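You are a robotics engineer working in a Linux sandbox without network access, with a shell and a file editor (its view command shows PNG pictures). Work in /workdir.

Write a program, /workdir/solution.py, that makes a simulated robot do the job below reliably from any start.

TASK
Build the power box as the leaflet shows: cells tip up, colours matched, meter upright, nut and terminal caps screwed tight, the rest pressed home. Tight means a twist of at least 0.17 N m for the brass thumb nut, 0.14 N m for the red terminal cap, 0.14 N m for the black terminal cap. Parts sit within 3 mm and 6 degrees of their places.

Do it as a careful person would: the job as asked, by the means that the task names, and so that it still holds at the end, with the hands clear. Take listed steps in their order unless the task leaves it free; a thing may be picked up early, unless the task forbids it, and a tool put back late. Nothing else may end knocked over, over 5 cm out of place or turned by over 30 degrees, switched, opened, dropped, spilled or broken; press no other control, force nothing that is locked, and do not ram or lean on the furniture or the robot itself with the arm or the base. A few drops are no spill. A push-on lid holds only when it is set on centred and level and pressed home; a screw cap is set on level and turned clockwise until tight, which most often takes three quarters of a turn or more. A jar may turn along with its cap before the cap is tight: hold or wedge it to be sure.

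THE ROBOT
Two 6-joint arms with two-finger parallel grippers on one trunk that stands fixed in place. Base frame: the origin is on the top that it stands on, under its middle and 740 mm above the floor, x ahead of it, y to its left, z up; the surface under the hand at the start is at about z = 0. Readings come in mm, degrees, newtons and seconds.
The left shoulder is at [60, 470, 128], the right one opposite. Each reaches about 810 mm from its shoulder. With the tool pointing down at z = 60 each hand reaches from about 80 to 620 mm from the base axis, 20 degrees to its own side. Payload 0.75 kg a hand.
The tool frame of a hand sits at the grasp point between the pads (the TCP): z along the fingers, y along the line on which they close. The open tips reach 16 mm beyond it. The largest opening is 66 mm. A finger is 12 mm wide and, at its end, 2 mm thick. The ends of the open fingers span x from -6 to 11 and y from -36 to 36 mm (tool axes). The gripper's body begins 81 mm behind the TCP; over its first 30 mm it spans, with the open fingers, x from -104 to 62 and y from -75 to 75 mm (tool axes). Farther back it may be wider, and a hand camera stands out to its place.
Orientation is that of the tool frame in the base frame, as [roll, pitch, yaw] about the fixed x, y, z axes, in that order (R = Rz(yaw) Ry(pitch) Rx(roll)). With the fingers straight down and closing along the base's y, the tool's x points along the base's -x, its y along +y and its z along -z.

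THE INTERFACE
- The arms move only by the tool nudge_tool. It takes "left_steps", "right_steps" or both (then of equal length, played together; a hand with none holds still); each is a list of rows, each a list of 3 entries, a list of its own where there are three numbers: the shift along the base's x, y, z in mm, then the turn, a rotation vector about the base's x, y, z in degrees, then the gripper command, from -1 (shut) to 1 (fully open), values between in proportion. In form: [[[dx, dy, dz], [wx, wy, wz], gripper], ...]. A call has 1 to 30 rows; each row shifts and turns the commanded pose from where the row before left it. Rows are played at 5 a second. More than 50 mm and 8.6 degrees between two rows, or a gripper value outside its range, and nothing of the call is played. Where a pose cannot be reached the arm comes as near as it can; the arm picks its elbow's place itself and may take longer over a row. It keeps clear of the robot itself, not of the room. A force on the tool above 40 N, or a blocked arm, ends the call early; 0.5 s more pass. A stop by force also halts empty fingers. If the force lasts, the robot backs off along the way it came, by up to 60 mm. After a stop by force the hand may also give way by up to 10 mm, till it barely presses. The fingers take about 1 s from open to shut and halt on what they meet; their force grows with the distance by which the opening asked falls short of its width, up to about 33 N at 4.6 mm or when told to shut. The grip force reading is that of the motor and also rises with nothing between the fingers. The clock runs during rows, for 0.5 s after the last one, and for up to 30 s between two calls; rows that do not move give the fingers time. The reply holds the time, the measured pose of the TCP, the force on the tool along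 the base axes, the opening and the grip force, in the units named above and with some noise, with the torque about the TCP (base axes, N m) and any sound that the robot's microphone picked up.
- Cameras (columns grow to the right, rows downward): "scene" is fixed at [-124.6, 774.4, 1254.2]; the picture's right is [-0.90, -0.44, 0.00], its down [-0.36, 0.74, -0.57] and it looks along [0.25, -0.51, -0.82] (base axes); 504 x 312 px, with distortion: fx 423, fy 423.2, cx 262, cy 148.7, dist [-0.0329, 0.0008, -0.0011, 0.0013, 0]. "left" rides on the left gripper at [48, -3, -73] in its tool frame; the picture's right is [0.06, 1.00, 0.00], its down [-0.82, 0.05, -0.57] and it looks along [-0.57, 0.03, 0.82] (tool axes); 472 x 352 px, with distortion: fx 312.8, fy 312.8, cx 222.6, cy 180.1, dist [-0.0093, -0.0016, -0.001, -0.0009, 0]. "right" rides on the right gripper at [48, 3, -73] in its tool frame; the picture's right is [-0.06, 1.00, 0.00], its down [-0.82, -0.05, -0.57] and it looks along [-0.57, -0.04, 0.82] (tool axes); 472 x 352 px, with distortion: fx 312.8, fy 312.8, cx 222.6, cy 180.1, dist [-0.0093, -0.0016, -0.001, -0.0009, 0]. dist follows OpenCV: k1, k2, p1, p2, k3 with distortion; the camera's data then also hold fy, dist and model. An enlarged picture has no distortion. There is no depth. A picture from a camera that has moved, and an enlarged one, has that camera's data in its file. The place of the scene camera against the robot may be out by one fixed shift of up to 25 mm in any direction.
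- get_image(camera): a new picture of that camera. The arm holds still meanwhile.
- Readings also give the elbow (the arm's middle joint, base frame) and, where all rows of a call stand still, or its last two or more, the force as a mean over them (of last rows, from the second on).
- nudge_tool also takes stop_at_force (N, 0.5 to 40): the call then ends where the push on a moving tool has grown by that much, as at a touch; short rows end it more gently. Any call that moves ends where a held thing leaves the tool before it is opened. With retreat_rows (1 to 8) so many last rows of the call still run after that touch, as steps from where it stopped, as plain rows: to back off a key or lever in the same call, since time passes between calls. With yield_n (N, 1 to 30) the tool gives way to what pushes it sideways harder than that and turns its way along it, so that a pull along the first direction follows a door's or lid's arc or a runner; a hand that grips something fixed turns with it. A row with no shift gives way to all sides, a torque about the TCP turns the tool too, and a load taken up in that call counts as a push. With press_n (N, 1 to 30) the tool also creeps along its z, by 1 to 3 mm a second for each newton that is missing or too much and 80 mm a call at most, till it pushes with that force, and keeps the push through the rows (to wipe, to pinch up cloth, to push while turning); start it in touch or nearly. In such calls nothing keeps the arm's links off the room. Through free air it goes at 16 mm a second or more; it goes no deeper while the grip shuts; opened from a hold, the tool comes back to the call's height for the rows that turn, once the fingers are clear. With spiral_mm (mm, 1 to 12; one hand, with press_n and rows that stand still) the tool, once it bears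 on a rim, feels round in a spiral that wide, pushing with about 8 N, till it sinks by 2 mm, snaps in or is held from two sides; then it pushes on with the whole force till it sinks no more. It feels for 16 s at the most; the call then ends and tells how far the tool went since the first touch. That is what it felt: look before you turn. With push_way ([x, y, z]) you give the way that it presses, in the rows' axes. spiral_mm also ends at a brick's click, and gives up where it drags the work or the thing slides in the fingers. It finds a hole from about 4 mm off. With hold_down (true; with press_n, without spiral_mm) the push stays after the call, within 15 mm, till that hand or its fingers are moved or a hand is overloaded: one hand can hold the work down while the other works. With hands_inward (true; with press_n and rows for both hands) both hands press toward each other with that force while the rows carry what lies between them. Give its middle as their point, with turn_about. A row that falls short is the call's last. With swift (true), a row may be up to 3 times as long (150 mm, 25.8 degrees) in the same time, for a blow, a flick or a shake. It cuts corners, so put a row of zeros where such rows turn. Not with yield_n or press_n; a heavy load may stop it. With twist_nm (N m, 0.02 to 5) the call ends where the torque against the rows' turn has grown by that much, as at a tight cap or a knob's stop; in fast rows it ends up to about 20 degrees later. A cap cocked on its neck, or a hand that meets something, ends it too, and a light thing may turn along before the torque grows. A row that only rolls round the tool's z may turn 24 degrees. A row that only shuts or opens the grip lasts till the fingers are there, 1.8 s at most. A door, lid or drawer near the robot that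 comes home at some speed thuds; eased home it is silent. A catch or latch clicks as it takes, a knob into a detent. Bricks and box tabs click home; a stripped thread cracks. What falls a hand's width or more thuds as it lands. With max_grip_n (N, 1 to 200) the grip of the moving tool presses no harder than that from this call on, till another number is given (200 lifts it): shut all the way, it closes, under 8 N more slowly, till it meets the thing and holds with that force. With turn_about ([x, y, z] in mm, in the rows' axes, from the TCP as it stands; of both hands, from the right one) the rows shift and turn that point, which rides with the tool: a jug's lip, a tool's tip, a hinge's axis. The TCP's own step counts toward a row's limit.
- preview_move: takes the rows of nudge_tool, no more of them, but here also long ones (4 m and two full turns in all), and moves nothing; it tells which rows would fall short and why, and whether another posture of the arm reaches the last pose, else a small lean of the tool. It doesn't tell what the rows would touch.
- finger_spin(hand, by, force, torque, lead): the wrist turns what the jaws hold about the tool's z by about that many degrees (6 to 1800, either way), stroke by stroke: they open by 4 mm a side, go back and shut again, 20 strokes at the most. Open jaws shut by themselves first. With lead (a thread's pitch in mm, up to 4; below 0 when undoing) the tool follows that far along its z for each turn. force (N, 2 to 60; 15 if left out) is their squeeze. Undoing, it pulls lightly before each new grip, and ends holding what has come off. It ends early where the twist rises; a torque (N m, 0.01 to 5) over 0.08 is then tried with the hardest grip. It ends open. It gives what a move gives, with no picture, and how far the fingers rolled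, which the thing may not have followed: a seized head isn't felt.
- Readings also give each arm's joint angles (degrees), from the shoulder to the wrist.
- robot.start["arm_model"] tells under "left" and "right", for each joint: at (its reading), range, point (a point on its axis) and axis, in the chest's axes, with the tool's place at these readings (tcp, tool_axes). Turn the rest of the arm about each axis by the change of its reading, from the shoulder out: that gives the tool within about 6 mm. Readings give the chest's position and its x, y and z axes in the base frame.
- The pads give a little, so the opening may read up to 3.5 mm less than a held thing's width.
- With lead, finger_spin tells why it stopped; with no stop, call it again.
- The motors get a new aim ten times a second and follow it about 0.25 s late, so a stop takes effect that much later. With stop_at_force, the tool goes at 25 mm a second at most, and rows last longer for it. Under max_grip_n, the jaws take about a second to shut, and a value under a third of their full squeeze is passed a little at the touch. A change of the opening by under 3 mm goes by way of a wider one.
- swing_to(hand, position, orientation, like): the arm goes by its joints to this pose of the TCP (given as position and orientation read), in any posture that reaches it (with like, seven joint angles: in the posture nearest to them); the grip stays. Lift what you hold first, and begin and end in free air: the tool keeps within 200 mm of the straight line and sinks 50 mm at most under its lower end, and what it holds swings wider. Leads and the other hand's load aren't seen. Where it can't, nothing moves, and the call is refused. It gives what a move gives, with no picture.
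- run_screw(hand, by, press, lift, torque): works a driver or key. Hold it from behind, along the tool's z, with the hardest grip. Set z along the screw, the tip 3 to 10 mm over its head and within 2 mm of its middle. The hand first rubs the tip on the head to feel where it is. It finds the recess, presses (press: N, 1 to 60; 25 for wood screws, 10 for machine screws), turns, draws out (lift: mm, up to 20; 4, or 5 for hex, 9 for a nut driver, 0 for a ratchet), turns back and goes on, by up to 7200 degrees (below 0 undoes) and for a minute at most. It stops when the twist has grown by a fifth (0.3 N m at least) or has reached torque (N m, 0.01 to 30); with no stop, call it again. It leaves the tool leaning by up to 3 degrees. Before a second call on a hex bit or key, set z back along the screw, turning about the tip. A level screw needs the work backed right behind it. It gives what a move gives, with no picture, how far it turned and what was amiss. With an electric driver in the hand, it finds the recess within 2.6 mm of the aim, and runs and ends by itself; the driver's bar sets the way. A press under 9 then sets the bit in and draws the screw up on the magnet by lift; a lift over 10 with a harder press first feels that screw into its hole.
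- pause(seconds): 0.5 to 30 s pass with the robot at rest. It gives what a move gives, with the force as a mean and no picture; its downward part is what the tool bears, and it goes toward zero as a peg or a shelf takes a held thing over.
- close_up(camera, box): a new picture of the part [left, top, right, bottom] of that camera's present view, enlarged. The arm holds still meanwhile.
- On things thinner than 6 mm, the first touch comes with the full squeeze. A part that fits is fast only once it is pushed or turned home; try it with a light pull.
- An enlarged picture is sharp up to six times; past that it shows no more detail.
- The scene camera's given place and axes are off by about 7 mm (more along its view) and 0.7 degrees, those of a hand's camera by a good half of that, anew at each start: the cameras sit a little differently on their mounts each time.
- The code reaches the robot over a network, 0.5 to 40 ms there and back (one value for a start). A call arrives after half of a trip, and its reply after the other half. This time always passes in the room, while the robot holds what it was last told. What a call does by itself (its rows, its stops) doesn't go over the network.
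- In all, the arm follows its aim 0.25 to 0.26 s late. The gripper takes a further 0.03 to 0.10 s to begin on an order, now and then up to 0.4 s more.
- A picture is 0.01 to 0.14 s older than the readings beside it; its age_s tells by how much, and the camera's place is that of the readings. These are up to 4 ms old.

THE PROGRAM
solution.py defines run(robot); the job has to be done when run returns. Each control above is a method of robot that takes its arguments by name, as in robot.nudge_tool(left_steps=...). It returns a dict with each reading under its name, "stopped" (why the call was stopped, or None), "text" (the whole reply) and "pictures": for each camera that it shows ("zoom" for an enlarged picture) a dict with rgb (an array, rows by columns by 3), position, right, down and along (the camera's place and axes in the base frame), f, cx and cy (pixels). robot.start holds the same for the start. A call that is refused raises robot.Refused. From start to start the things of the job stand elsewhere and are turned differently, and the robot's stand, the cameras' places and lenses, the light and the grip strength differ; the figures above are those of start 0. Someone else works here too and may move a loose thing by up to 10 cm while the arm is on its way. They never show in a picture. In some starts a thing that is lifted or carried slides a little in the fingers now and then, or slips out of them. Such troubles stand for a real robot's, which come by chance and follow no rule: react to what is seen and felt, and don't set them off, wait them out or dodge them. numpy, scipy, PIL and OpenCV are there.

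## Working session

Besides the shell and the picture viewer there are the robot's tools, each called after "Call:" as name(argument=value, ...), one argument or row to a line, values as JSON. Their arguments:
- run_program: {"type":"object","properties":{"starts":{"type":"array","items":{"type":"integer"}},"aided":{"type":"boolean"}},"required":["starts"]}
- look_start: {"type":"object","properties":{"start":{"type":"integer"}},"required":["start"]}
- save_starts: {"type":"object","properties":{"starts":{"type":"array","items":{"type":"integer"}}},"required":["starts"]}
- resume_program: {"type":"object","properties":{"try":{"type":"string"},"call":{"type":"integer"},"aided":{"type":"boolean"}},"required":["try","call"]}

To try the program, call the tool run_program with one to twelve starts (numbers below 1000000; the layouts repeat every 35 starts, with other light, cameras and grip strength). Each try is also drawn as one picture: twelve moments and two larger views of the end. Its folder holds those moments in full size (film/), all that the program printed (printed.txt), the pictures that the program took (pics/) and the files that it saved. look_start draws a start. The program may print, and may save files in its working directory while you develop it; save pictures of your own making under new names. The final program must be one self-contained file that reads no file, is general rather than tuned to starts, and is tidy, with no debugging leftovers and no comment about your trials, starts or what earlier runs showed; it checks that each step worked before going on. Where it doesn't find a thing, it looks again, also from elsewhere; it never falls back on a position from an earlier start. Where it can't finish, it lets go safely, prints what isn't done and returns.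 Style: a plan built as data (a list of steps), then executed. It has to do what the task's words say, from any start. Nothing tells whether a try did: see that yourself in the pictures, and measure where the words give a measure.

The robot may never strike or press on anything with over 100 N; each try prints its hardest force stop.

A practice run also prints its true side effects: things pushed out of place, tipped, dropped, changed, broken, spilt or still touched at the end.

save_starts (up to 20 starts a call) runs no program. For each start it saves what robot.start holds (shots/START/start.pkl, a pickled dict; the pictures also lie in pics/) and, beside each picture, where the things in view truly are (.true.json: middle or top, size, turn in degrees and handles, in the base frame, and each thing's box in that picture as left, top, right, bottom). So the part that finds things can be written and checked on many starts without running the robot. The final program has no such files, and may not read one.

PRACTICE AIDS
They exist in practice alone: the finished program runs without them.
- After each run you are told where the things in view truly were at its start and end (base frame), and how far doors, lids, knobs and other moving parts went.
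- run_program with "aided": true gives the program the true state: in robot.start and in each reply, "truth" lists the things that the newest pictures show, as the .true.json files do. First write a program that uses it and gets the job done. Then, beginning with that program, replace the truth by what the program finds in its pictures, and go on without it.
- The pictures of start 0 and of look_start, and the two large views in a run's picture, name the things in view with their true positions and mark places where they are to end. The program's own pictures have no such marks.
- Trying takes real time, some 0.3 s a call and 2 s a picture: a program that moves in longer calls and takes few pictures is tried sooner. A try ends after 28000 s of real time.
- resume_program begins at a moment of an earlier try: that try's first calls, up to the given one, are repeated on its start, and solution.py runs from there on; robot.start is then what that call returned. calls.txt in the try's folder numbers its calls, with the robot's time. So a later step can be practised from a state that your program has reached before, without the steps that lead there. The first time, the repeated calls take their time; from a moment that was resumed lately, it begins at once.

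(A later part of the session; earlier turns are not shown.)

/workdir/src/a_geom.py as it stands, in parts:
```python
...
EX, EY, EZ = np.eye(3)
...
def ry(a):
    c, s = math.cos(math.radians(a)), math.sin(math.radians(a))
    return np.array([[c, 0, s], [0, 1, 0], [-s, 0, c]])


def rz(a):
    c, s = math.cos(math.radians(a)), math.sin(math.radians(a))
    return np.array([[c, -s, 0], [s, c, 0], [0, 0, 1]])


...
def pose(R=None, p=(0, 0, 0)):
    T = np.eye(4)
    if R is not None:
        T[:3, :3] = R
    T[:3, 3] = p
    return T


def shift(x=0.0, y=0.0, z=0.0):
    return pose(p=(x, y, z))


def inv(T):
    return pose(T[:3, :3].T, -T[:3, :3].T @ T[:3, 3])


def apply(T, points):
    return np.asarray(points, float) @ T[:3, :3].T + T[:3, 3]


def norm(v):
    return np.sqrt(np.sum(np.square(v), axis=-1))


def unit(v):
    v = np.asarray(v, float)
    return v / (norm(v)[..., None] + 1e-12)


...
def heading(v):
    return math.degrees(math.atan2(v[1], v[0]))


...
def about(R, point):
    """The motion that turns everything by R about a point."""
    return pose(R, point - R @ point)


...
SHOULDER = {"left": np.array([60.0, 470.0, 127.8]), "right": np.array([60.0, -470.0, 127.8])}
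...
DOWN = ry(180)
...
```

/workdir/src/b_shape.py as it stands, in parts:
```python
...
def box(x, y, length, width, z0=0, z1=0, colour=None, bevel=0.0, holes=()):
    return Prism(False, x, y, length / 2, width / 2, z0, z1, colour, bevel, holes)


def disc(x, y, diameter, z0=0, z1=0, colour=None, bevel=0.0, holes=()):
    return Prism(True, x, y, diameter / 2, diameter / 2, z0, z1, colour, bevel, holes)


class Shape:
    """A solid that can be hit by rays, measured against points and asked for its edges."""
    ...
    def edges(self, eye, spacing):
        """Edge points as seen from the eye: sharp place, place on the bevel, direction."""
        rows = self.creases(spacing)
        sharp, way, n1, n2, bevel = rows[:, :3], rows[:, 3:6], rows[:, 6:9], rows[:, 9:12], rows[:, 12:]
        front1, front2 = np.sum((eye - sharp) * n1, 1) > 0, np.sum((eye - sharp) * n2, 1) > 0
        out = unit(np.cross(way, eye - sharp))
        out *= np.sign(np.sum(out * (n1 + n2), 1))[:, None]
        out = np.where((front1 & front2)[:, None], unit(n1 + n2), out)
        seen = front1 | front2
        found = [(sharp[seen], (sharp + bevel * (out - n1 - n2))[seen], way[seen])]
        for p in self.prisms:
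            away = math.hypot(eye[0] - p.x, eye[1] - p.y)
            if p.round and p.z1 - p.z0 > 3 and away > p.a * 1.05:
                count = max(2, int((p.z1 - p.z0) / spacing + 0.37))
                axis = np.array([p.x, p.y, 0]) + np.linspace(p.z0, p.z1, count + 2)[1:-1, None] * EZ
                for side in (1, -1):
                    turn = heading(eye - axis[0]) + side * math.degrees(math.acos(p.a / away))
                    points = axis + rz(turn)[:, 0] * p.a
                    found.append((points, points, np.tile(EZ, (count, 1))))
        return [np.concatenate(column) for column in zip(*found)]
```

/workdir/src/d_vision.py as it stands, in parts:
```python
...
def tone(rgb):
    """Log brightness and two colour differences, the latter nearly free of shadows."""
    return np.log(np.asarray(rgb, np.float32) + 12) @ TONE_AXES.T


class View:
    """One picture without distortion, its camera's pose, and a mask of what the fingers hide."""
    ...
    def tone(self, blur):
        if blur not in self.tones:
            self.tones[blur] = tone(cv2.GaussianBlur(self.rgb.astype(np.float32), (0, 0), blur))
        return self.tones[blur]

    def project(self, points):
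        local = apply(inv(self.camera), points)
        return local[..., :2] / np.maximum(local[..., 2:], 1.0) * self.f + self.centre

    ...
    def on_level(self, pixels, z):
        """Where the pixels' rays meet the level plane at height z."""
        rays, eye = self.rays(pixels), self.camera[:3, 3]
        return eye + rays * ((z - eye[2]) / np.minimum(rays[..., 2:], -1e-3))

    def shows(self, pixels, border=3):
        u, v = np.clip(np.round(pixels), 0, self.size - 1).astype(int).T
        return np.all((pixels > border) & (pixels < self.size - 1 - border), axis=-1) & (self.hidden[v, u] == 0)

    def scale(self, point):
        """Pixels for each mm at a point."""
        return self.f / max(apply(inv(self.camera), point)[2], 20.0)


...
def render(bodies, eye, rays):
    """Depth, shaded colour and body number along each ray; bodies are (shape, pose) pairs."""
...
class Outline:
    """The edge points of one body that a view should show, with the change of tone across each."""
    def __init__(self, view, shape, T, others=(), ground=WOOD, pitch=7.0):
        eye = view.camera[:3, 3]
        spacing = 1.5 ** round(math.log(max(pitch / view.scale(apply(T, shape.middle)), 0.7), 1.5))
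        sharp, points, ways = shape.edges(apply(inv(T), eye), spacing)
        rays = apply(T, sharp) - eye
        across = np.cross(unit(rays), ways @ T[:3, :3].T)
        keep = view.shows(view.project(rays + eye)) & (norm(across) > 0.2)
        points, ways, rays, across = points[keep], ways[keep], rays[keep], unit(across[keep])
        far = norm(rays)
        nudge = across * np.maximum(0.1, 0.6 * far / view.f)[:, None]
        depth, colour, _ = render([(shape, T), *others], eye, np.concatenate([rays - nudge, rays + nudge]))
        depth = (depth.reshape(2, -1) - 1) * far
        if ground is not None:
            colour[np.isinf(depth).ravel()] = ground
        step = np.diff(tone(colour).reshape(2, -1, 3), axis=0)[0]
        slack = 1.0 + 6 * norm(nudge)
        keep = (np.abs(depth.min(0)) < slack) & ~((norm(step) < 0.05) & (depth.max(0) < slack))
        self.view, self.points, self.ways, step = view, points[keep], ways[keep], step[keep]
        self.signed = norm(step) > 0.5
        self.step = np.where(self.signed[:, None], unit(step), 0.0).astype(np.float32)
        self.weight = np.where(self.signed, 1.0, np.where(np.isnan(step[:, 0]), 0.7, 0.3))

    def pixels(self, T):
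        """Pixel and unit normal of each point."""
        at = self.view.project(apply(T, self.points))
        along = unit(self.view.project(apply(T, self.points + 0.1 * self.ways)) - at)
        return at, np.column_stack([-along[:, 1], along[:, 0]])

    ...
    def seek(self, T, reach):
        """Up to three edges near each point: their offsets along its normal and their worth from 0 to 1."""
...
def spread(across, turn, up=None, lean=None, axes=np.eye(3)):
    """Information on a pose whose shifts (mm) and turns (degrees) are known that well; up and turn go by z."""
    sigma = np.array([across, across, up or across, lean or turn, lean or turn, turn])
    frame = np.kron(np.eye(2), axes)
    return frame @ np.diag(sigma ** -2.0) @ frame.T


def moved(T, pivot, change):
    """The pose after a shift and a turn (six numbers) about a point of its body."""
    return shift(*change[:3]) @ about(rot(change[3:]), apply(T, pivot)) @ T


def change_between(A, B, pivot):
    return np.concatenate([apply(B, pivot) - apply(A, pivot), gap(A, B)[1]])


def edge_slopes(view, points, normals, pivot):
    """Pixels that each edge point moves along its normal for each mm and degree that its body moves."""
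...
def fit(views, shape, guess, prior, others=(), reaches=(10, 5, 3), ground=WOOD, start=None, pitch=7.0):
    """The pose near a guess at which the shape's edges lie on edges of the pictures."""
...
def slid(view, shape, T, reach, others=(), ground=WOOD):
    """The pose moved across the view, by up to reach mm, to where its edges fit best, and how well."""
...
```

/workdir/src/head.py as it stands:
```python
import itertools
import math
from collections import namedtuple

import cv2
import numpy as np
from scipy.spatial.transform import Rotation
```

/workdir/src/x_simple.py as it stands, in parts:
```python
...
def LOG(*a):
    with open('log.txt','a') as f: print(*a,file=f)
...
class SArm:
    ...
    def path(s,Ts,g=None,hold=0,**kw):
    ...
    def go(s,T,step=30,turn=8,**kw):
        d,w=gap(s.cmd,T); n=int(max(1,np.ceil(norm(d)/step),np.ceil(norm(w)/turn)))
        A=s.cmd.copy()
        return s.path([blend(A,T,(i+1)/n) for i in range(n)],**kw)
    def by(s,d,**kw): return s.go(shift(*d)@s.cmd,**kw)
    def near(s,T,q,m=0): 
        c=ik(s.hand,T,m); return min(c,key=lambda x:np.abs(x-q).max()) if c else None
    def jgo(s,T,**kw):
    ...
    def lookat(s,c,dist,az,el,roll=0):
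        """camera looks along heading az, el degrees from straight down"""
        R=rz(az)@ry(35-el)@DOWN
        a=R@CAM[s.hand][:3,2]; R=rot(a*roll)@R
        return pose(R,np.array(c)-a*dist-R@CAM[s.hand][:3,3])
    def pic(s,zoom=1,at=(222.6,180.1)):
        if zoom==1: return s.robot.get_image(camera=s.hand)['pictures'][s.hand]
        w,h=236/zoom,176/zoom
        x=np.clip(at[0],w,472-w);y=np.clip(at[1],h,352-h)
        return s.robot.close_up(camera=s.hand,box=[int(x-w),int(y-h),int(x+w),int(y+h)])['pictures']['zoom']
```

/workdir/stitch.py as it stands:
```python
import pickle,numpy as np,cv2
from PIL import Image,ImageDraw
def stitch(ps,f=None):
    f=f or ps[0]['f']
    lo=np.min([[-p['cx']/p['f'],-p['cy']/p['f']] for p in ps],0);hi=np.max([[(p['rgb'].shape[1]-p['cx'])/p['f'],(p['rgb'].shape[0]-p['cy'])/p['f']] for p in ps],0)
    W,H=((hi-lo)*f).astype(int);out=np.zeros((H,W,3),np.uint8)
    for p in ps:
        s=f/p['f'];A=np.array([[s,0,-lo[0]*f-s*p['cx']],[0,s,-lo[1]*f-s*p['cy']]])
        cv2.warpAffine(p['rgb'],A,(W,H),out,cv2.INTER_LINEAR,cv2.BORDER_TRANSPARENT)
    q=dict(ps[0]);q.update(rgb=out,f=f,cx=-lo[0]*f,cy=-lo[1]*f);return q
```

```bash
cd /workdir; cat > calib.py <<'E'
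import pickle,time
from PIL import Image
from stitch import stitch
exec(open('src/head.py').read()+open('src/a_geom.py').read()+open('src/b_shape.py').read())
PIXEL_ORIGIN=0.5
WOOD=(165,122,75);BLACK=(35,35,35);GREY=(140,138,130);RED=(175,35,28);BLUE=(35,85,165);YELLOW=(200,160,25);STEEL=(120,115,110);OLIVE=(68,80,40);BRASS=(130,95,15);GREEN=(35,130,70);WHITE=(215,208,190);ORANGE=(210,100,30)
exec(open('src/d_vision.py').read())
np.set_printoptions(suppress=True,precision=2,linewidth=200)
def draw(view,shape,T,img=None,k=1):
    if img is None: img=cv2.resize((255*(view.rgb/255.)**.6).astype(np.uint8),None,fx=k,fy=k)
    o=Outline(view,shape,T,pitch=4)
    if len(o.points)==0: return img
    for p,s in zip((o.pixels(T)[0]+.5)*k-.5,o.signed):
        cv2.circle(img,(int(p[0]*16),int(p[1]*16)),10,(0,255,255) if s else (255,0,255),-1,cv2.LINE_AA,4)
    return img
def bundle(build,par,free,obs,iters=8,reach=(8,6,4,4,3,3,3,3),sig=3.,priors=None):
    """obs: list of [views,T]"""
    par=dict(par);p0=dict(par);T0=[o[1].copy() for o in obs]
    for it in range(iters):
        rc=reach[min(it,len(reach)-1)]
        sh=build(**par);n=len(free);N=n+6*len(obs)
        shs=[build(**{**par,k:par[k]+1e-4}) for k in free]
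        H=np.zeros((N,N));g=np.zeros(N);sc=[]
        for i,ob in enumerate(obs):
            vs,T=ob
            for v in vs:
                o=Outline(v,sh,T,pitch=5)
                if len(o.points)<5: continue
                eye=apply(inv(T),v.camera[:3,3]);sp=1.5 ** round(math.log(max(5/v.scale(apply(T,sh.middle)),0.7),1.5))
                allp=sh.edges(eye,sp)[1]
                from scipy.spatial import cKDTree
                idx=cKDTree(allp).query(o.points)[1]
                at,nrm,place,worth=o.seek(T,rc);w=max(.8,rc*.35)
                share=worth*np.exp(-.5*(place/w)**2);share*=(o.weight/(share.sum(1)+.25))[:,None]/w**2
                J=np.zeros((len(at),N))
                J[:,n+6*i:n+6*i+6]=edge_slopes(v,apply(T,o.points),nrm,apply(T,sh.middle))
                for j,s2 in enumerate(shs):
                    e=s2.edges(eye,sp)[1]
                    if len(e)==len(allp): J[:,j]=np.sum((v.project(apply(T,e[idx]))-at)*nrm,1)/1e-4
                J[np.abs(J)>500]=0
                H+=J.T@(J*share.sum(1)[:,None]);g+=J.T@np.sum(share*place,1)
                sc.append(o.weight@np.max(worth*np.exp(-.5*(place/1.3)**2),1)/o.weight.sum())
            P=spread(30,10) if priors is None else priors
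            s_=slice(n+6*i,n+6*i+6);H[s_,s_]+=P;g[s_]+=P@change_between(T,T0[i],sh.middle)
        for j,k in enumerate(free): H[j,j]+=1/sig**2;g[j]+=(p0[k]-par[k])/sig**2
        d=np.linalg.solve(H,g)
        for j,k in enumerate(free): par[k]+=d[j]
        for i,ob in enumerate(obs): ob[1]=moved(ob[1],sh.middle,d[n+6*i:n+6*i+6])
    sd=np.sqrt(np.diag(np.linalg.inv(H)))
    print('score %.2f'%np.mean(sc),' '.join(f'{k}={par[k]:.2f}({sd[j]:.2f})' for j,k in enumerate(free)))
    return par
def base(dl=192,dw=102,h1=12,h2=20,cx=-52,cp=26,cy=22,co=26,ci=20,ch=36,rd=6,rh=96,fx=26,fp=22,fy=-24,fa=12,fb=32,fia=6,fib=25,fh=32,qx=29,qp=17,qy=24,qa=26,qi=18,qh=30,gx=80,gy=0,ga=14,gb=60,gia=7,gib=52,gh=32,bv=1,sb=.2,L=210,W=122,rp=26):
    return Shape(box(0,0,L,W,0,h1,BLACK,bv),box(0,0,dl,dw,h1,h2,GREY,bv),
      *[disc(cx+i*cp,j*cy,co,h2,ch,BLACK,sb,[disc(cx+i*cp,j*cy,ci)]) for i in(-1,0,1) for j in(-1,1)],
      *[disc(cx+i*rp,0,rd,h2,rh if i else 106,None,1) for i in(-1,0,1)],
      *[box(fx+i*fp,fy,fa,fb,h2,fh,c,sb,[box(fx+i*fp,fy,fia,fib)]) for i,c in((-1,RED),(0,BLUE),(1,YELLOW))],
      *[box(qx+i*qp,qy,qa,qa,h2,qh,BLACK,sb,[box(qx+i*qp,qy,qi,qi)]) for i in(-1,1)],
      box(gx,gy,ga,gb,h2,gh,BLACK,sb,[box(gx,gy,gia,gib)]))
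def defaults(f):
    import inspect
    return {k:v.default for k,v in inspect.signature(f).parameters.items()}
def sheet(ims,cols,out='/tmp/a.png',w=None):
    h=max(i.shape[0] for i in ims);ww=max(i.shape[1] for i in ims)
    M=np.zeros((h*((len(ims)+cols-1)//cols),ww*cols,3),np.uint8)
    for k,i in enumerate(ims): M[h*(k//cols):h*(k//cols)+i.shape[0],ww*(k%cols):ww*(k%cols)+i.shape[1]]=i
    if w: M=cv2.resize(M,None,fx=w/M.shape[1],fy=w/M.shape[1],interpolation=cv2.INTER_AREA)
    Image.fromarray(M).save(out)
E
cat > /tmp/c1.py <<'E'
exec(open('calib.py').read())
log=pickle.load(open('runs/008_start1/log.pkl','rb'))
B=base();T0=pose(rz(-94),[352,8,0]);obs=[];ims=[]
for l in log[:6]:
    v=View(stitch(l[3][1:],400));t=time.time()
    T,s=slid(v,B,T0,30);f=fit([v],B,T,spread(15,4),reaches=(8,6,4,3))
    print(s,f.score,f.count,change_between(T0,f.T,np.zeros(3)),time.time()-t)
    obs.append([[View(p) for p in l[3][1:]],f.T])
par=defaults(base);free=[k for k in par if k not in('L','W')]
par=bundle(base,par,free,obs,iters=14,reach=(14,14,12,10,8,6,6,4,4,3))
pickle.dump((par,[o[1] for o in obs]),open('/tmp/base.pkl','wb'))
for l,o in zip(log,obs): ims.append(draw(View(stitch(l[3][1:])),base(**par),o[1]))
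sheet([ims[i] for i in (0,1,2,4)],2,w=1600)
E
python3 /tmp/c1.py
```

```text
0.4424675962321183 0.4521087692671945 749 [-0.78  8.84 -1.51  2.    0.48  2.12] 0.09404397010803223
0.3916302515606251 0.409999714948282 928 [ 2.17 12.81 -4.4   1.85  0.44  1.37] 0.06825613975524902
0.43368173690161216 0.5018866310500505 723 [-2.35  4.41 -1.03  1.25  2.47  1.76] 0.06490159034729004
0.4852067453182013 0.48072808038706155 836 [ 4.83 14.24 -6.68  2.1   0.57  2.68] 0.06972694396972656
0.47205656410695584 0.5296398004160837 794 [11.15 21.79 -2.81  1.56 -0.27  3.16] 0.07463884353637695
0.5527629907852613 0.6315181399376781 716 [-3.72 -3.6   3.03 -0.69  3.38  0.71] 0.06332612037658691
score 0.57 dl=192.20(0.05) dw=102.15(0.03) h1=12.74(0.04) h2=20.80(0.04) cx=-50.70(0.03) cp=26.40(0.02) cy=25.65(0.02) co=23.74(0.04) ci=19.67(0.05) ch=36.65(0.05) rd=6.01(0.03) rh=97.99(0.10) fx=27.12(0.03) fp=20.93(0.02) fy=-27.00(0.02) fa=11.92(0.04) fb=32.74(0.05) fia=3.91(0.05) fib=24.93(0.14) fh=32.30(0.05) qx=27.55(0.03) qp=16.43(0.02) qy=25.87(0.03) qa=24.80(0.05) qi=16.89(0.06) qh=32.04(0.06) gx=79.95(0.04) gy=0.01(0.05) ga=12.84(0.06) gb=58.68(0.09) gia=4.85(0.08) gib=50.12(0.34) gh=31.99(0.06) bv=2.64(0.06) sb=-0.54(0.06) rp=25.76(0.03)
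```

View /tmp/a.png

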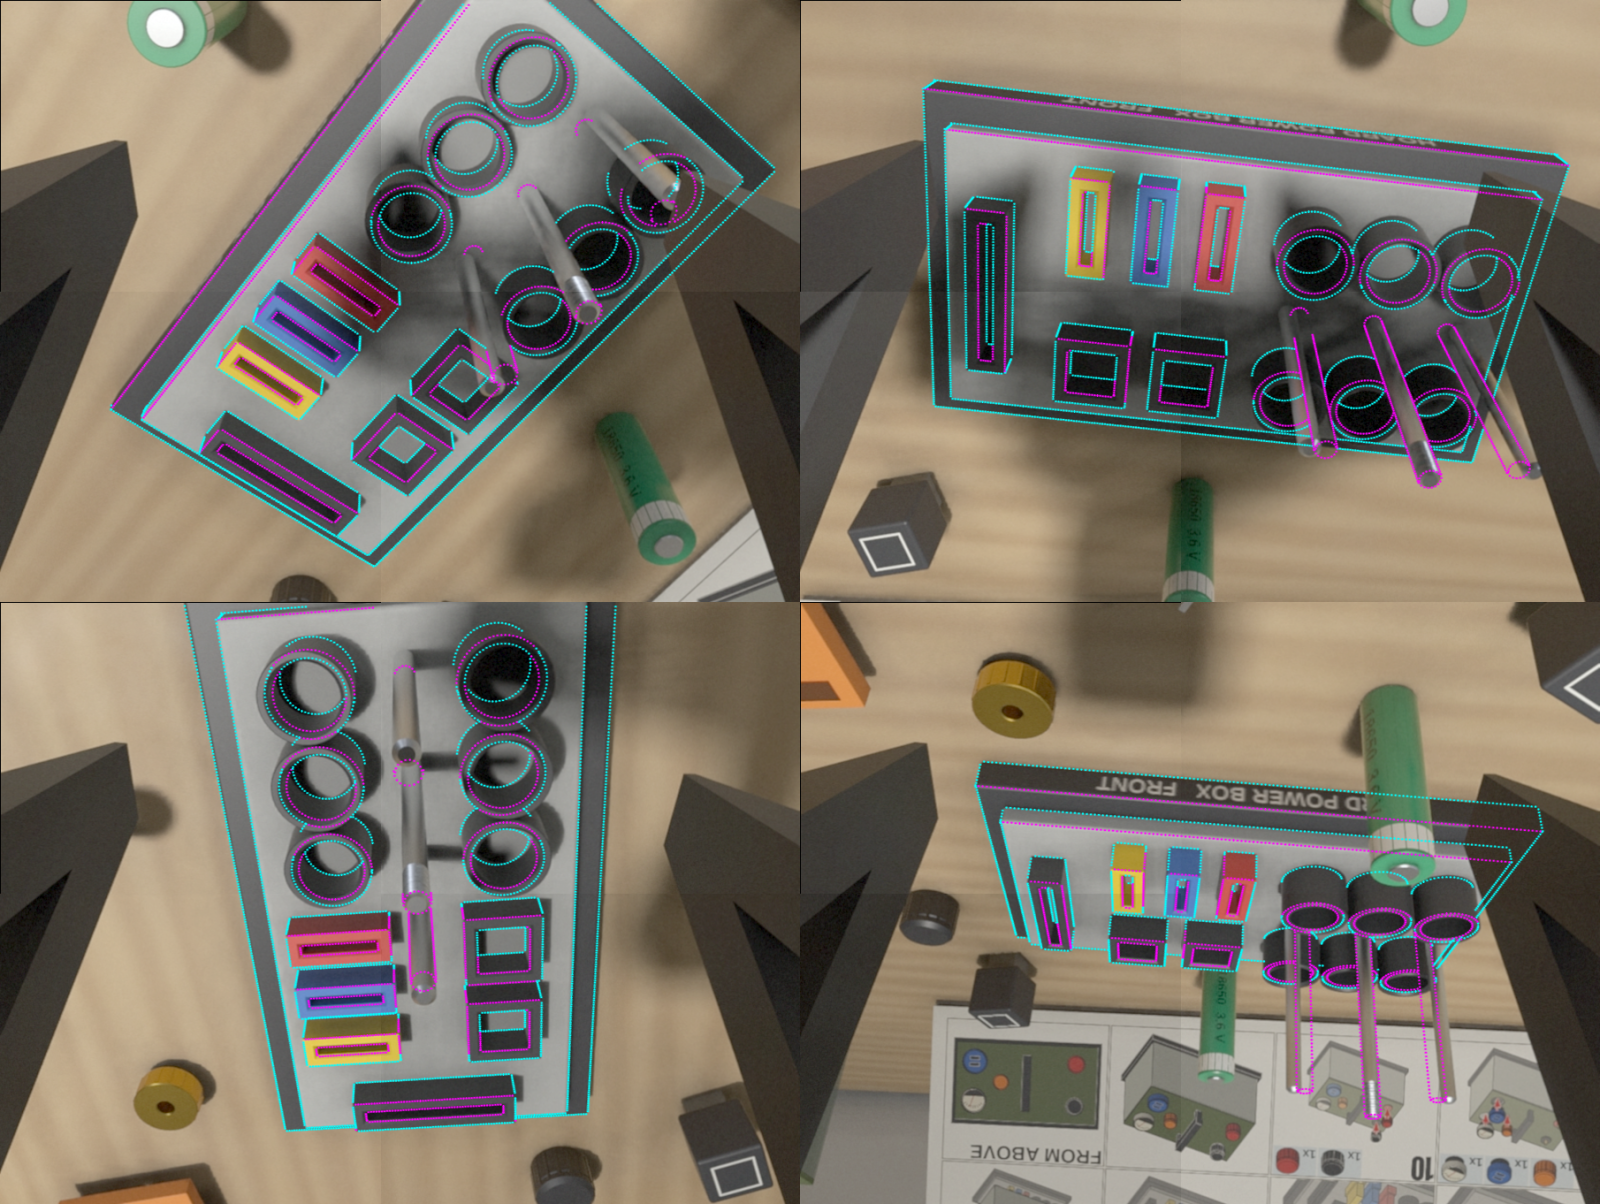

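```bash
cd /workdir; cat >> calib.py <<'E'
def hood(L=200,W=110,H=108,th=4,hx=75,hy=28,hd=29.5,kx=35,kd=6,kh=120,tx=-70,ty=28,td=21,tz=111,sd=6,sz=123,ba=12,bb=80,bz=122,pb=10,bv=2):
    return Shape(box(0,0,L,W,0,H-th,(105,95,70),0,[box(0,0,L-6,W-6)]),box(0,0,L,W,H-th,H,OLIVE,0,[disc(hx,j*hy,hd) for j in(-1,1)]),
      disc(kx,0,kd,H,kh,None,.8),*[disc(tx,j*ty,td,H,tz,c,.3) for j,c in((-1,RED),(1,BLACK))],*[disc(tx,j*ty,sd,tz,sz,BRASS,1) for j in(-1,1)],
      box(0,0,ba,bb,bz,136,BLACK,bv),*[box(0,j*(bb-pb)/2,ba,pb,H,bz,BLACK,1) for j in(-1,1)])
def scene_views(run):
    import glob,json
    out=[]
    for f in sorted(glob.glob(f'runs/{run}/pics/*zoom.json')):
        p=json.load(open(f))
        if p['position'][2]>550: p['rgb']=np.array(Image.open(f[:-4]+'png').convert('RGB'));out.append(p)
    return out
E
cat > /tmp/c1.py <<'E'
exec(open('calib.py').read())
log=pickle.load(open('runs/008_start1/log.pkl','rb'))
par,Ts=pickle.load(open('/tmp/base.pkl','rb'))
obs=[[[View(p) for p in l[3][1:]],T] for l,T in zip(log,Ts)]
par.update(co=27,cp=26.5,cx=-51,rp=29,sb=0,bv=1.5,ci=19,cy=26)
sv=scene_views('005_start1');V=View(stitch(sv))
B=base(**par);T0=pose(rz(-94),[352,8,0]);T,s=slid(V,B,T0,30);f=fit([V],B,T,spread(15,1),reaches=(8,6,4,3));print(f.score,change_between(T0,f.T,np.zeros(3)))
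obs.append([[V],f.T]); X=f.T@inv(T0)
free=[k for k in par if k not in('L','W','sb')]
par=bundle(base,par,free,obs,iters=14,reach=(6,6,6,4,4,3))
pickle.dump((par,[o[1] for o in obs],X),open('base.pkl','wb'))
H=hood();T0=pose(rz(-96),[511,-340,0]);obs=[];ims=[]
for l in log[38:]:
    v=View(stitch(l[3][1:],250))
    T,s=slid(v,H,T0,30);f=fit([v],H,T,spread(15,4),reaches=(8,6,4,3))
    print(s,f.score,f.count,change_between(T0,f.T,np.zeros(3)))
    obs.append([[View(p) for p in l[3][1:]],f.T])
obs.append([[V],fit([V],H,X@T0,spread(5,1)).T])
par=defaults(hood);free=[k for k in par if k not in('L','W')]
par=bundle(hood,par,free,obs,iters=16,reach=(18,18,14,14,12,10,8,6,6,4,4,3))
pickle.dump((par,[o[1] for o in obs]),open('/tmp/hood.pkl','wb'))
for l,o in zip(log[38:],obs): ims.append(draw(View(stitch(l[3][1:])),hood(**par),o[1]))
sheet(ims[:4],2,w=1500)
E
python3 /tmp/c1.py
```

```text
0.7085365536079786 [-0.84  3.62 29.93  0.22 -0.38 -0.6 ]
score 0.65 dl=192.22(0.05) dw=102.09(0.03) h1=12.71(0.04) h2=20.81(0.04) cx=-50.86(0.03) cp=25.97(0.02) cy=26.95(0.02) co=25.49(0.02) ci=19.22(0.04) ch=37.88(0.04) rd=6.01(0.02) rh=97.49(0.07) fx=27.06(0.03) fp=20.92(0.02) fy=-26.98(0.02) fa=12.18(0.03) fb=33.01(0.04) fia=3.99(0.05) fib=25.08(0.12) fh=32.49(0.05) qx=27.50(0.03) qp=16.45(0.02) qy=25.85(0.03) qa=25.06(0.03) qi=17.05(0.06) qh=32.32(0.05) gx=79.92(0.04) gy=-0.01(0.04) ga=13.11(0.05) gb=58.96(0.08) gia=4.97(0.08) gib=50.12(0.34) gh=32.25(0.06) bv=2.42(0.06) rp=29.96(0.02)
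0.29790344546445324 0.36047482507386536 312 [-16.88  -9.86   7.93  -4.5    2.3    2.18]
0.3004335134909121 0.4020493953195917 326 [-13.7   -6.41   2.24  -3.52   0.78   3.11]
0.22540041145514908 0.4102227921441049 286 [13.08 -6.31 -0.52 -2.54 -1.91  5.32]
0.23803363183842804 0.4932162664557741 263 [  8.9    3.67 -11.25  -4.11  -1.49   5.03]
0.2966880605631468 0.4020934433690585 291 [-14.84  13.46  -5.44   0.12  -0.94   4.9 ]
score 0.43 H=104.48(0.06) th=4.00(3.00) hx=74.03(0.05) hy=27.99(0.05) hd=29.47(0.06) kx=36.22(0.06) kd=5.96(0.09) kh=115.76(0.12) tx=-70.05(0.04) ty=30.00(0.03) td=21.89(0.05) tz=107.31(0.08) sd=6.01(0.06) sz=118.67(0.12) ba=10.23(0.07) bb=78.06(0.07) bz=123.26(0.12) pb=7.80(0.07) bv=0.25(0.13)
```

View /tmp/a.png

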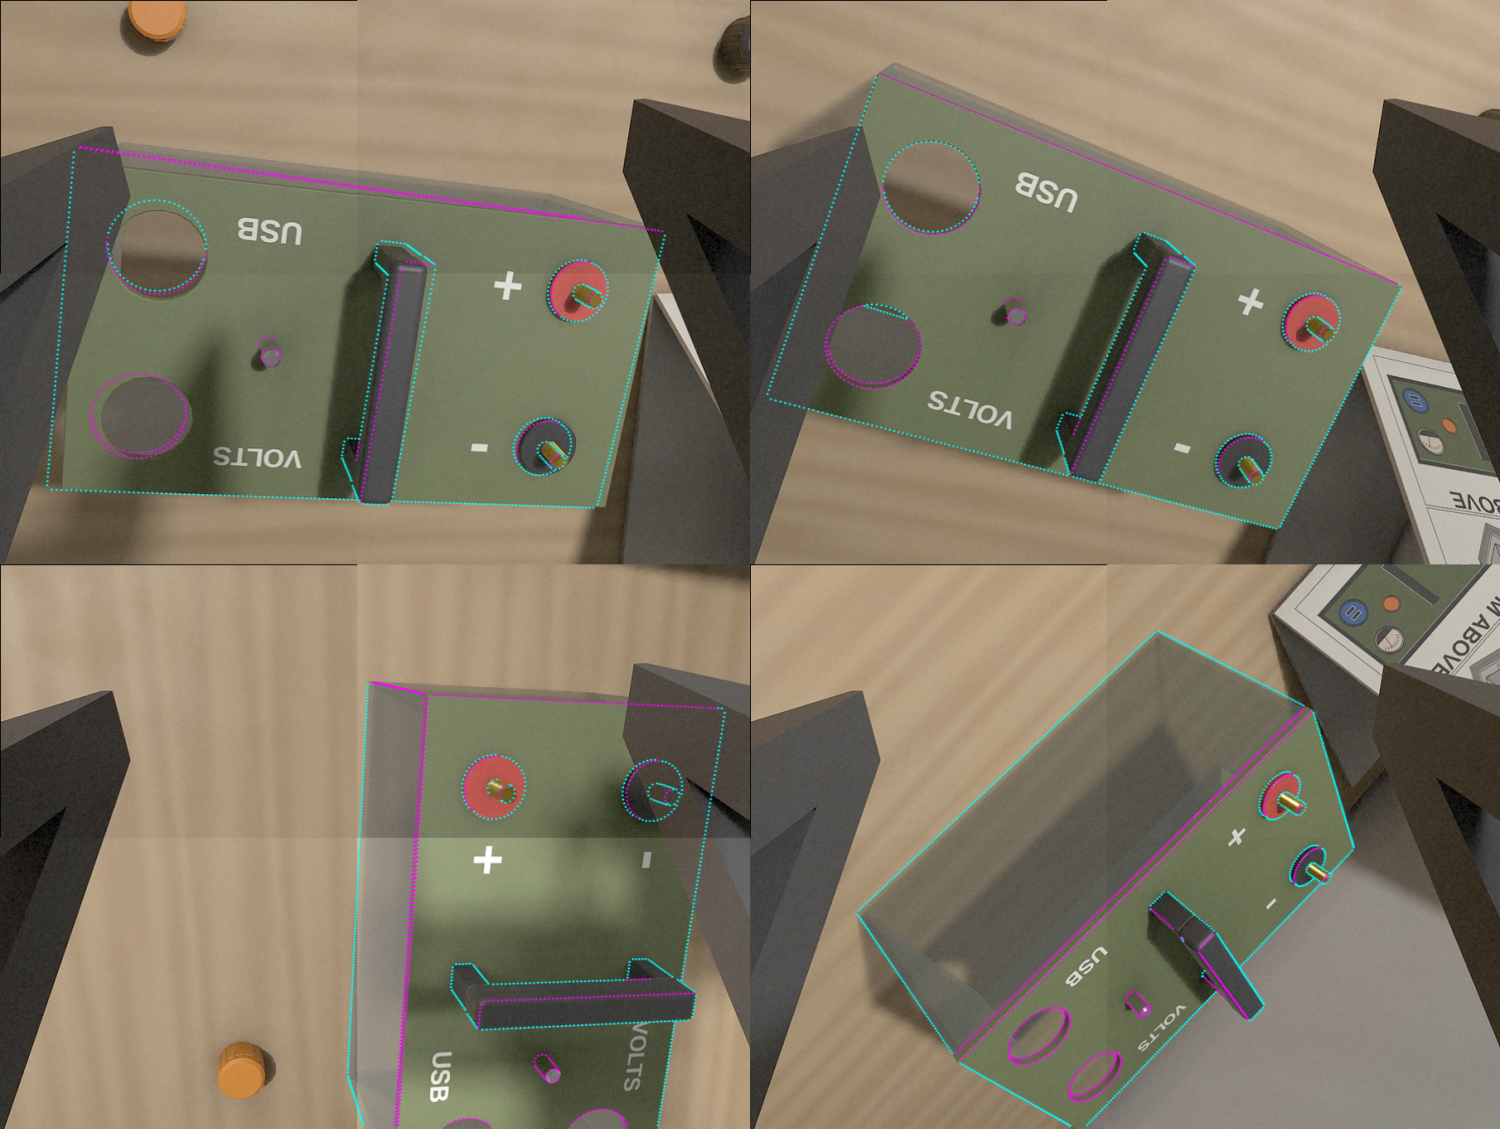

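```bash
cd /workdir; python3 - <<'E'
import pickle,json,glob
log=pickle.load(open('runs/008_start1/log.pkl','rb'))
seen={}
for l in log:
    for t in l[2]['truth']: seen.setdefault(t['name'],t)
print([len(l[2]['truth']) for l in log])
for f in glob.glob('shots/*/pics/*.true.json'):
    for t in json.load(open(f))['things']: seen.setdefault(t['name'],t)
for n,t in seen.items(): print(n,t['size'],t['centre'])
E
cat >> calib.py <<'E'
def cell(b0=55,b1=62.5,h=64,td=8,bv=.8,d=18):
    return Shape(disc(0,0,d,0,b0,GREEN,bv*0),disc(0,0,d,b0,b1,WHITE),disc(0,0,d,b1,h,GREEN,bv),disc(0,0,td,h,65,(110,110,110)))
def fuse(c,z=12,a=3,b=24,bv=1):
    return Shape(box(0,0,9,29,z,33,c,bv),box(0,0,a,b,0,z,None,0))
def relay(z=12,a=16,bv=1.5,o=17,i=14.5):
    return Shape(box(0,0,25,25,z,36,BLACK,bv),box(0,0,a,a,0,z,BLACK,.5),box(0,0,o,o,36,36.1,WHITE,0,[box(0,0,i,i)]))
def charger(z=12,a=4,b=50,bv=1,t=16):
    return Shape(box(0,0,t,66,z,55,(150,148,145),bv),box(0,0,a,b,0,z,(25,75,35),.3))
def plate(hd=7.5,hp=30,sy=22,sl=70,sw=9,bv=.3):
    return Shape(box(0,0,80,60,0,8,ORANGE,bv,[disc(i*hp,0,hd) for i in(-1,0,1)]),*[box(0,j*sy,sl,sw,8,8.1,(120,60,25)) for j in(-1,1)])
def nut(z=5,d=25,hd=7,bd=14):
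    return Shape(disc(0,0,d,z,15,BRASS,0,[disc(0,0,hd)]),disc(0,0,bd,0,z,BRASS,0,[disc(0,0,hd)]))
def gauge(c,z=14,bd=28,bv=1):
    return Shape(disc(0,0,36,z,26,c,bv),disc(0,0,bd,0,z,BLACK,.5))
def cap(c,d=24,h=18,bv=1.5):
    return Shape(disc(0,0,d,0,h,c,bv))
E
cat > /tmp/c1.py <<'E'
exec(open('calib.py').read())
from functools import partial
log=pickle.load(open('runs/008_start1/log.pkl','rb'))
_,_,X=pickle.load(open('base.pkl','rb'))
V=View(stitch(scene_views('005_start1')));V.camera=inv(X)@V.camera
ims=[]
def lying(yaw,c,mid,s=1): return pose(rz(yaw)@ry(90*s),c)@shift(0,0,-mid)
jobs=[('cell',cell,pose(p=[247,49,0])),('bfuse',partial(fuse,BLUE),pose(rz(-51),[199,195,0])),('relay',relay,pose(rz(-33),[198,93,0])),
('charger',charger,lying(-32,[159,-28,8],27.5,-1)),('rfuse',partial(fuse,RED),lying(-109+90,[342,391,4.5],16.5)),('plate',plate,pose(rz(-85),[212,-157,10])),('nut',nut,pose(p=[241,-70,0])),
('meter',partial(gauge,WHITE),pose(p=[100,-266,0])),('outlet',partial(gauge,BLUE),pose(p=[42,-144,0])),('bcap',partial(cap,BLACK),None),('rcap',partial(cap,RED),None),('knob',partial(cap,ORANGE),None)]
guess={'bcap':[394,-140,0],'rcap':[228,-288,0],'knob':[374,-392,0]}
for name,b,T0 in jobs:
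    S=b()
    if T0 is None:
        T0=pose(p=guess[name]);T,s=slid(V,S,T0,45);T0=pose(p=V.on_level(V.project(apply(T,S.middle)),9)-[0,0,9]);print(T0[:3,3])
    obs=[]
    for l in log:
        if l[0]!=name: continue
        v=View(l[3][1]);best=None
        for dy in ((0,) if name not in('rfuse',) else (0,90,180,270)):
            T,s=slid(v,S,about(rz(dy),apply(T0,S.middle))@T0,40);f=fit([v],S,T,spread(10,4),reaches=(10,8,6,4,3))
            if best is None or f.score>best.score: best=f
        if best.score>.25: obs.append([[v],best.T])
    if name!='rfuse': obs.append([[V],fit([V],S,T0,spread(2,1),reaches=(6,4,3)).T])
    par=defaults(b);print(name,end=' ')
    par=bundle(b,par,[k for k in par if (name,k) not in(('cell','d'),)],obs,iters=12,reach=(10,8,8,6,6,4,4,3),priors=spread(6,3))
    for vs,T in obs[:3]:
        im=draw(vs[0],b(**par),T);c=vs[0].project(apply(T,S.middle));r=int(S.radius*vs[0].scale(apply(T,S.middle))*1.1)
        ims.append(cv2.resize(cv2.getRectSubPix(im,(2*r,2*r),tuple(c)),(260,260),interpolation=cv2.INTER_CUBIC))
sheet(ims,7)
E
python3 /tmp/c1.py
```

```text
[16, 16, 16, 16, 16, 16, 16, 16, 16, 16, 16, 16, 16, 16, 16, 16, 16, 16, 16, 16, 16, 16, 16, 16, 16, 16, 16, 16, 16, 16, 16, 16, 16, 16, 16, 16, 16, 16, 16, 16, 16, 16, 16]
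power box base [210.0, 122.0, 106.0] [352.0, 8.0, 53.0]
battery cell [18.0, 18.0, 65.0] [474.0, 313.0, 33.0]
contact plate [80.0, 60.0, 8.0] [212.0, -157.0, 14.0]
brass thumb nut [25.0, 25.0, 15.0] [241.0, -70.0, 8.0]
red fuse [9.0, 29.0, 33.0] [342.0, 391.0, 5.0]
blue fuse [9.0, 29.0, 33.0] [199.0, 195.0, 17.0]
relay [25.0, 25.0, 36.0] [456.0, -116.0, 18.0]
finned charger [16.0, 66.0, 55.0] [159.0, -28.0, 8.0]
power box hood [200.0, 110.0, 136.0] [511.0, -340.0, 68.0]
volt meter [36.0, 36.0, 26.0] [100.0, -266.0, 13.0]
charging outlet [36.0, 36.0, 26.0] [42.0, -144.0, 13.0]
yellow fuse [9.0, 29.0, 33.0] [155.0, 374.0, 17.0]
switch knob [22.0, 22.0, 18.0] [307.0, -121.0, 9.0]
cell score 0.68 b0=54.20(0.18) b1=63.13(0.18) h=63.18(0.19) td=8.61(0.15) bv=0.01(0.23)
bfuse score 0.72 z=11.85(0.22) a=4.02(0.41) b=23.59(0.26) bv=1.06(0.25)
relay score 0.79 z=10.13(0.25) a=18.83(0.39) bv=2.05(0.24) o=16.75(0.14) i=14.16(0.13)
charger score 0.24 z=13.20(0.46) a=0.78(0.92) b=50.90(0.60) bv=2.19(1.57) t=11.89(1.48)
rfuse score 0.35 z=10.54(0.30) a=1.16(0.22) b=28.14(0.73) bv=2.27(0.55)
plate score 0.64 hd=7.43(0.19) hp=30.07(0.17) sy=22.11(0.08) sl=68.47(0.33) sw=8.26(0.09) bv=0.25(0.30)
nut score 0.68 z=2.23(0.36) d=24.93(0.26) hd=7.21(0.31) bd=14.00(3.00)
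meter score 0.67 z=15.02(0.40) bd=31.39(0.40) bv=0.42(0.39)
outlet score 0.68 z=14.73(0.33) bd=29.62(0.45) bv=0.07(0.43)
[ 394. -140.    0.]
bcap score 0.79 d=24.59(0.34) h=17.25(0.54) bv=0.59(0.58)
[ 240.45 -304.29    0.  ]
rcap score 0.81 d=24.49(0.35) h=16.88(0.60) bv=0.22(0.66)
[ 393.03 -415.97    0.  ]
knob score 0.68 d=22.57(0.44) h=17.23(0.69) bv=0.71(0.85)
```

View /tmp/a.png

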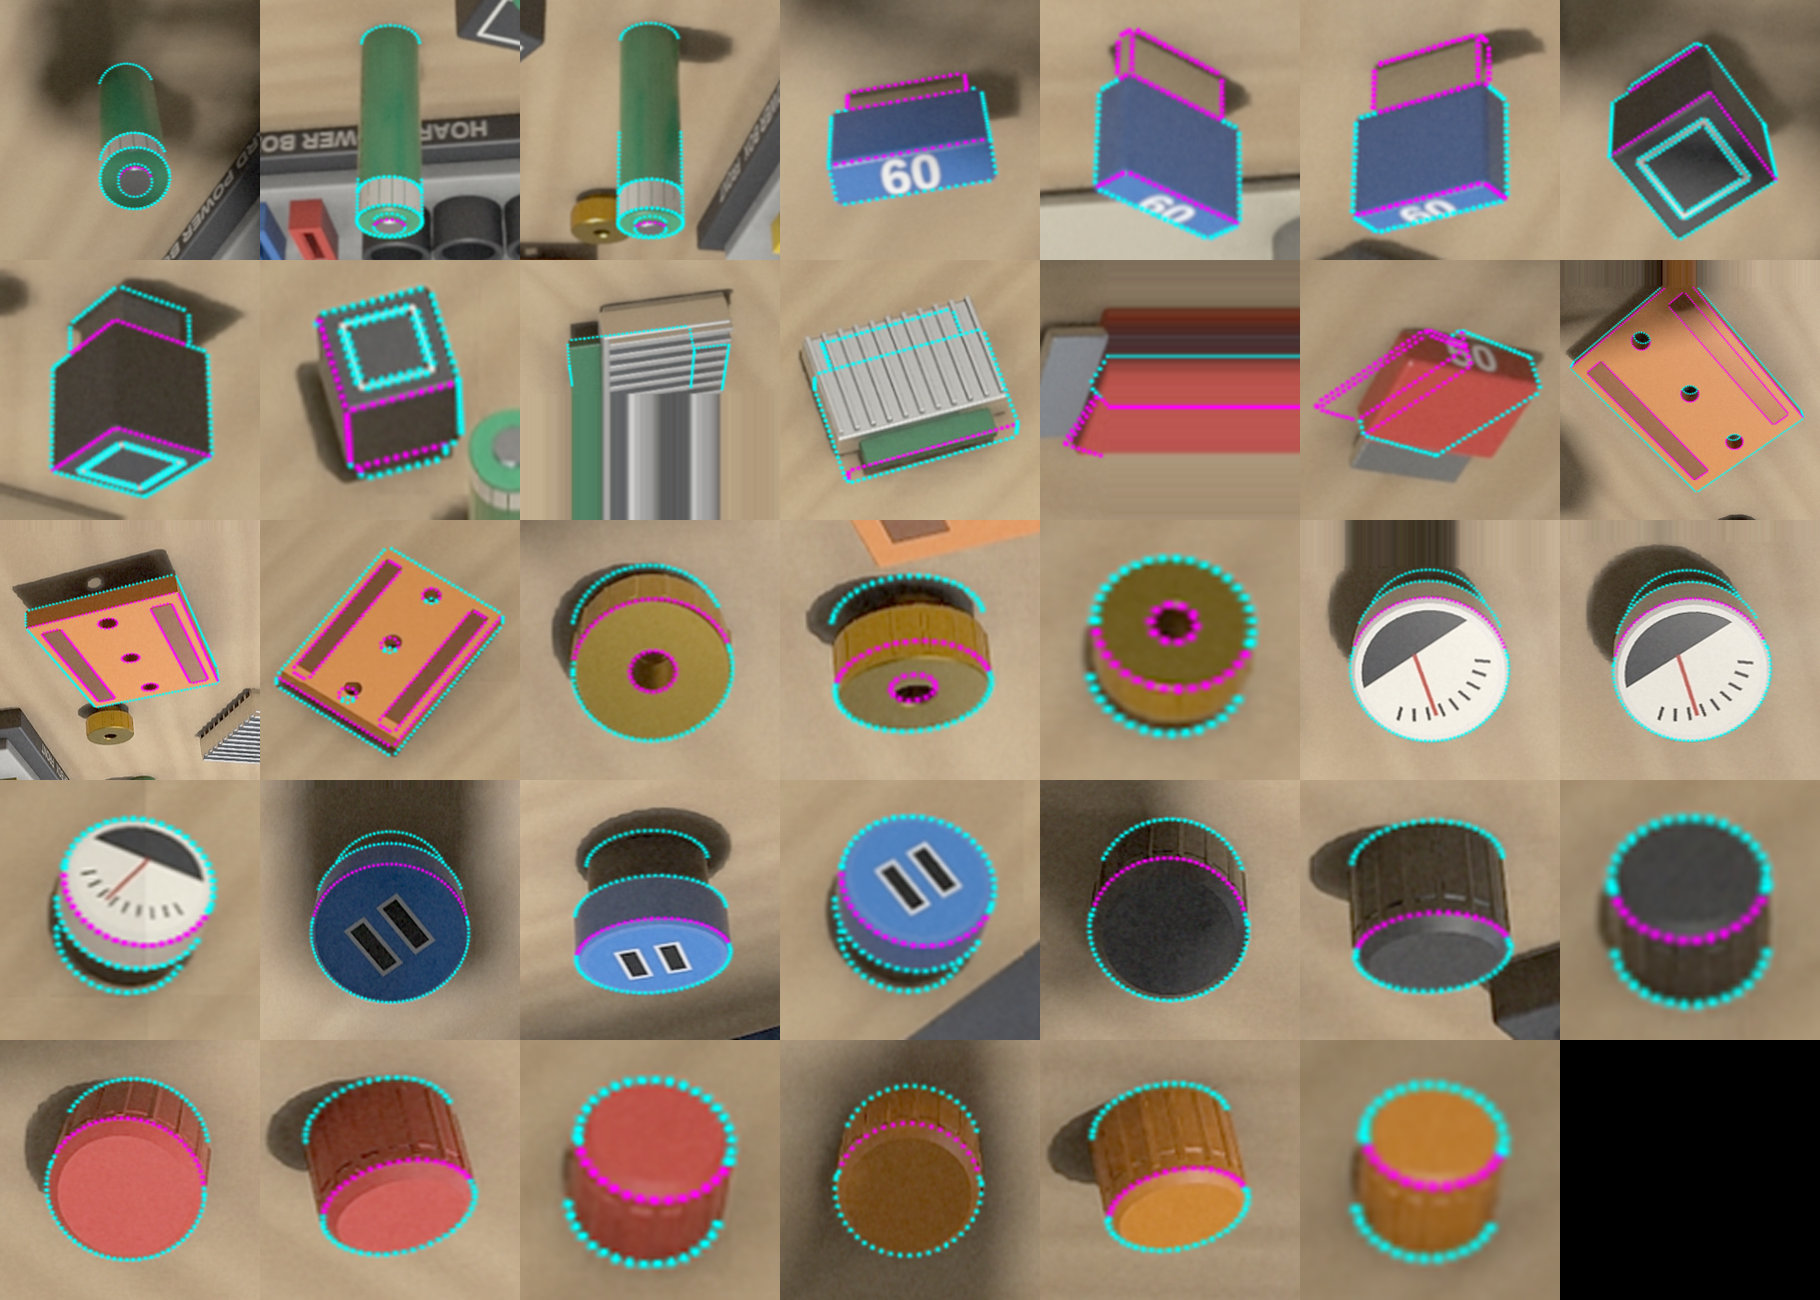

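```bash
cd /workdir; python3 - <<'E'
s=open('src/b_shape.py').read()
s=s.replace("found = [(sharp[seen], (sharp","found = [((sharp + 0.02 * (n1 + n2))[seen], (sharp")
s=s.replace("""                    points = axis + rz(turn)[:, 0] * p.a
                    found.append((points, points, np.tile(EZ, (count, 1))))""","""                    out = rz(turn)[:, 0]
                    found.append((axis + out * (p.a + 0.02), axis + out * p.a, np.tile(EZ, (count, 1))))""")
s=s.replace("sharp place, place on the bevel","place just outside, place on the bevel")
open('src/b_shape.py','w').write(s)
s=open('src/d_vision.py').read()
a=s.index("        keep = view.shows(view.project(rays + eye))");b=s.index("        self.view, self.points")
s=s[:a]+'''        bodies = [(shape, T), *others]
        keep = view.shows(view.project(rays + eye)) & (norm(across) > 0.2)
        keep[keep] = (1 - render(bodies, eye, rays[keep])[0]) * norm(rays[keep]) < 0.3
        points, ways, rays, across = points[keep], ways[keep], rays[keep], unit(across[keep])
        far = norm(rays)
        nudge = across * np.maximum(0.1, 0.6 * far / view.f)[:, None]
        depth, colour, _ = render(bodies, eye, np.concatenate([rays - nudge, rays + nudge]))
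        if ground is not None:
            colour[np.isinf(depth)] = ground
        step = np.diff(tone(colour).reshape(2, len(rays), 3), axis=0)[0]
        keep = ~((norm(step) < 0.05) & ((depth.reshape(2, len(rays)).max(0) - 1) * far < 1 + 6 * norm(nudge)))
'''+s[b:]
open('src/d_vision.py','w').write(s)
E
cat src/head.py src/a_geom.py src/x_simple.py > solution.py; cat >> solution.py <<'E'
def run(robot):
    L,R=SArm(robot,'left'),SArm(robot,'right')
    base=[t for t in robot.start['truth'] if t['name']=='power box base'][0]
    c=np.array(base['centre']);c[2]=20
    rng=np.random.default_rng(int(c[0]*7+c[1]+500))
    log=[]
    def rec(name,a,ps): log.append((name,a.hand,{k:v for k,v in a.r.items() if k not in('pictures','truth','text')},ps,a.cmd))
    full=lambda a:robot.close_up(camera=a.hand,box=[0,0,472,352])['pictures']['zoom']
    R.jgo(pose(DOWN,[300,-400,300]))
    for a,s in ((L,1),(R,-1)):
        a.jgo(pose(rz(-s*30)@ry(25)@DOWN,[280,s*250,250]))
        for g in (1,0,-1,1):
            a.path([],g=g,hold=6)
            try: rec('finger',a,[full(a),a.pic(1.6,(222,150))])
            except robot.Refused as e: LOG(e); rec('finger',a,[a.pic(1.05),a.pic(1.6,(222,150))])
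        n=0
        while n<30:
            d=rng.uniform(270,480)
            T=a.lookat(c,d,heading(c-SHOULDER[a.hand])+rng.uniform(-70,70),rng.uniform(15,55),rng.uniform(-150,150)*rng.choice([.3,1]))
            q=a.near(T,np.array([0,0,90,0,90,0]),8)
            if q is None or q[1]<-12 or q[4]<25 or T[2,2]>-.55: continue
            P=apply(T,[[0,0,16]]+[[x,y,-81] for x in(-110,65) for y in(-75,75)])
            if P[:,2].min()<(165 if s<0 else 135) or P[:,0].max()>500 or np.hypot(P[:,0],P[:,1]).min()<130: continue
            a.jgo(T,hold=4);n+=1
            rec('base',a,[a.pic(d/190)])
            if n%10==0:
                for v in ([4,0,0],[-4,0,0],[0,4,0],[0,-4,0],[0,0,6],[0,0,-6]):
                    a.by(np.array(v)*2,hold=2);rec('step',a,[a.pic(d/190)])
                for w in (8,-8):
                    a.go(a.cmd@pose(rz(w)),hold=2);rec('step',a,[a.pic(d/190)])
        a.jgo(pose(DOWN,[300,400*s,300]))
    if abs(c[0]-348)<.5:
        L.jgo(L.lookat([330,-200,340],520,-80,88))
        for yaw,g in ((10,1),(100,1),(100,-1),(55,1)):
            R.jgo(pose(rz(yaw)@DOWN,[330,-200,250]),g=g,hold=6)
            rec('hand',R,[L.pic(1.5),L.pic(3.5,(222,150))])
    pickle.dump((base,log),open('log.pkl','wb'))
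E
```

```text
(no output)
```

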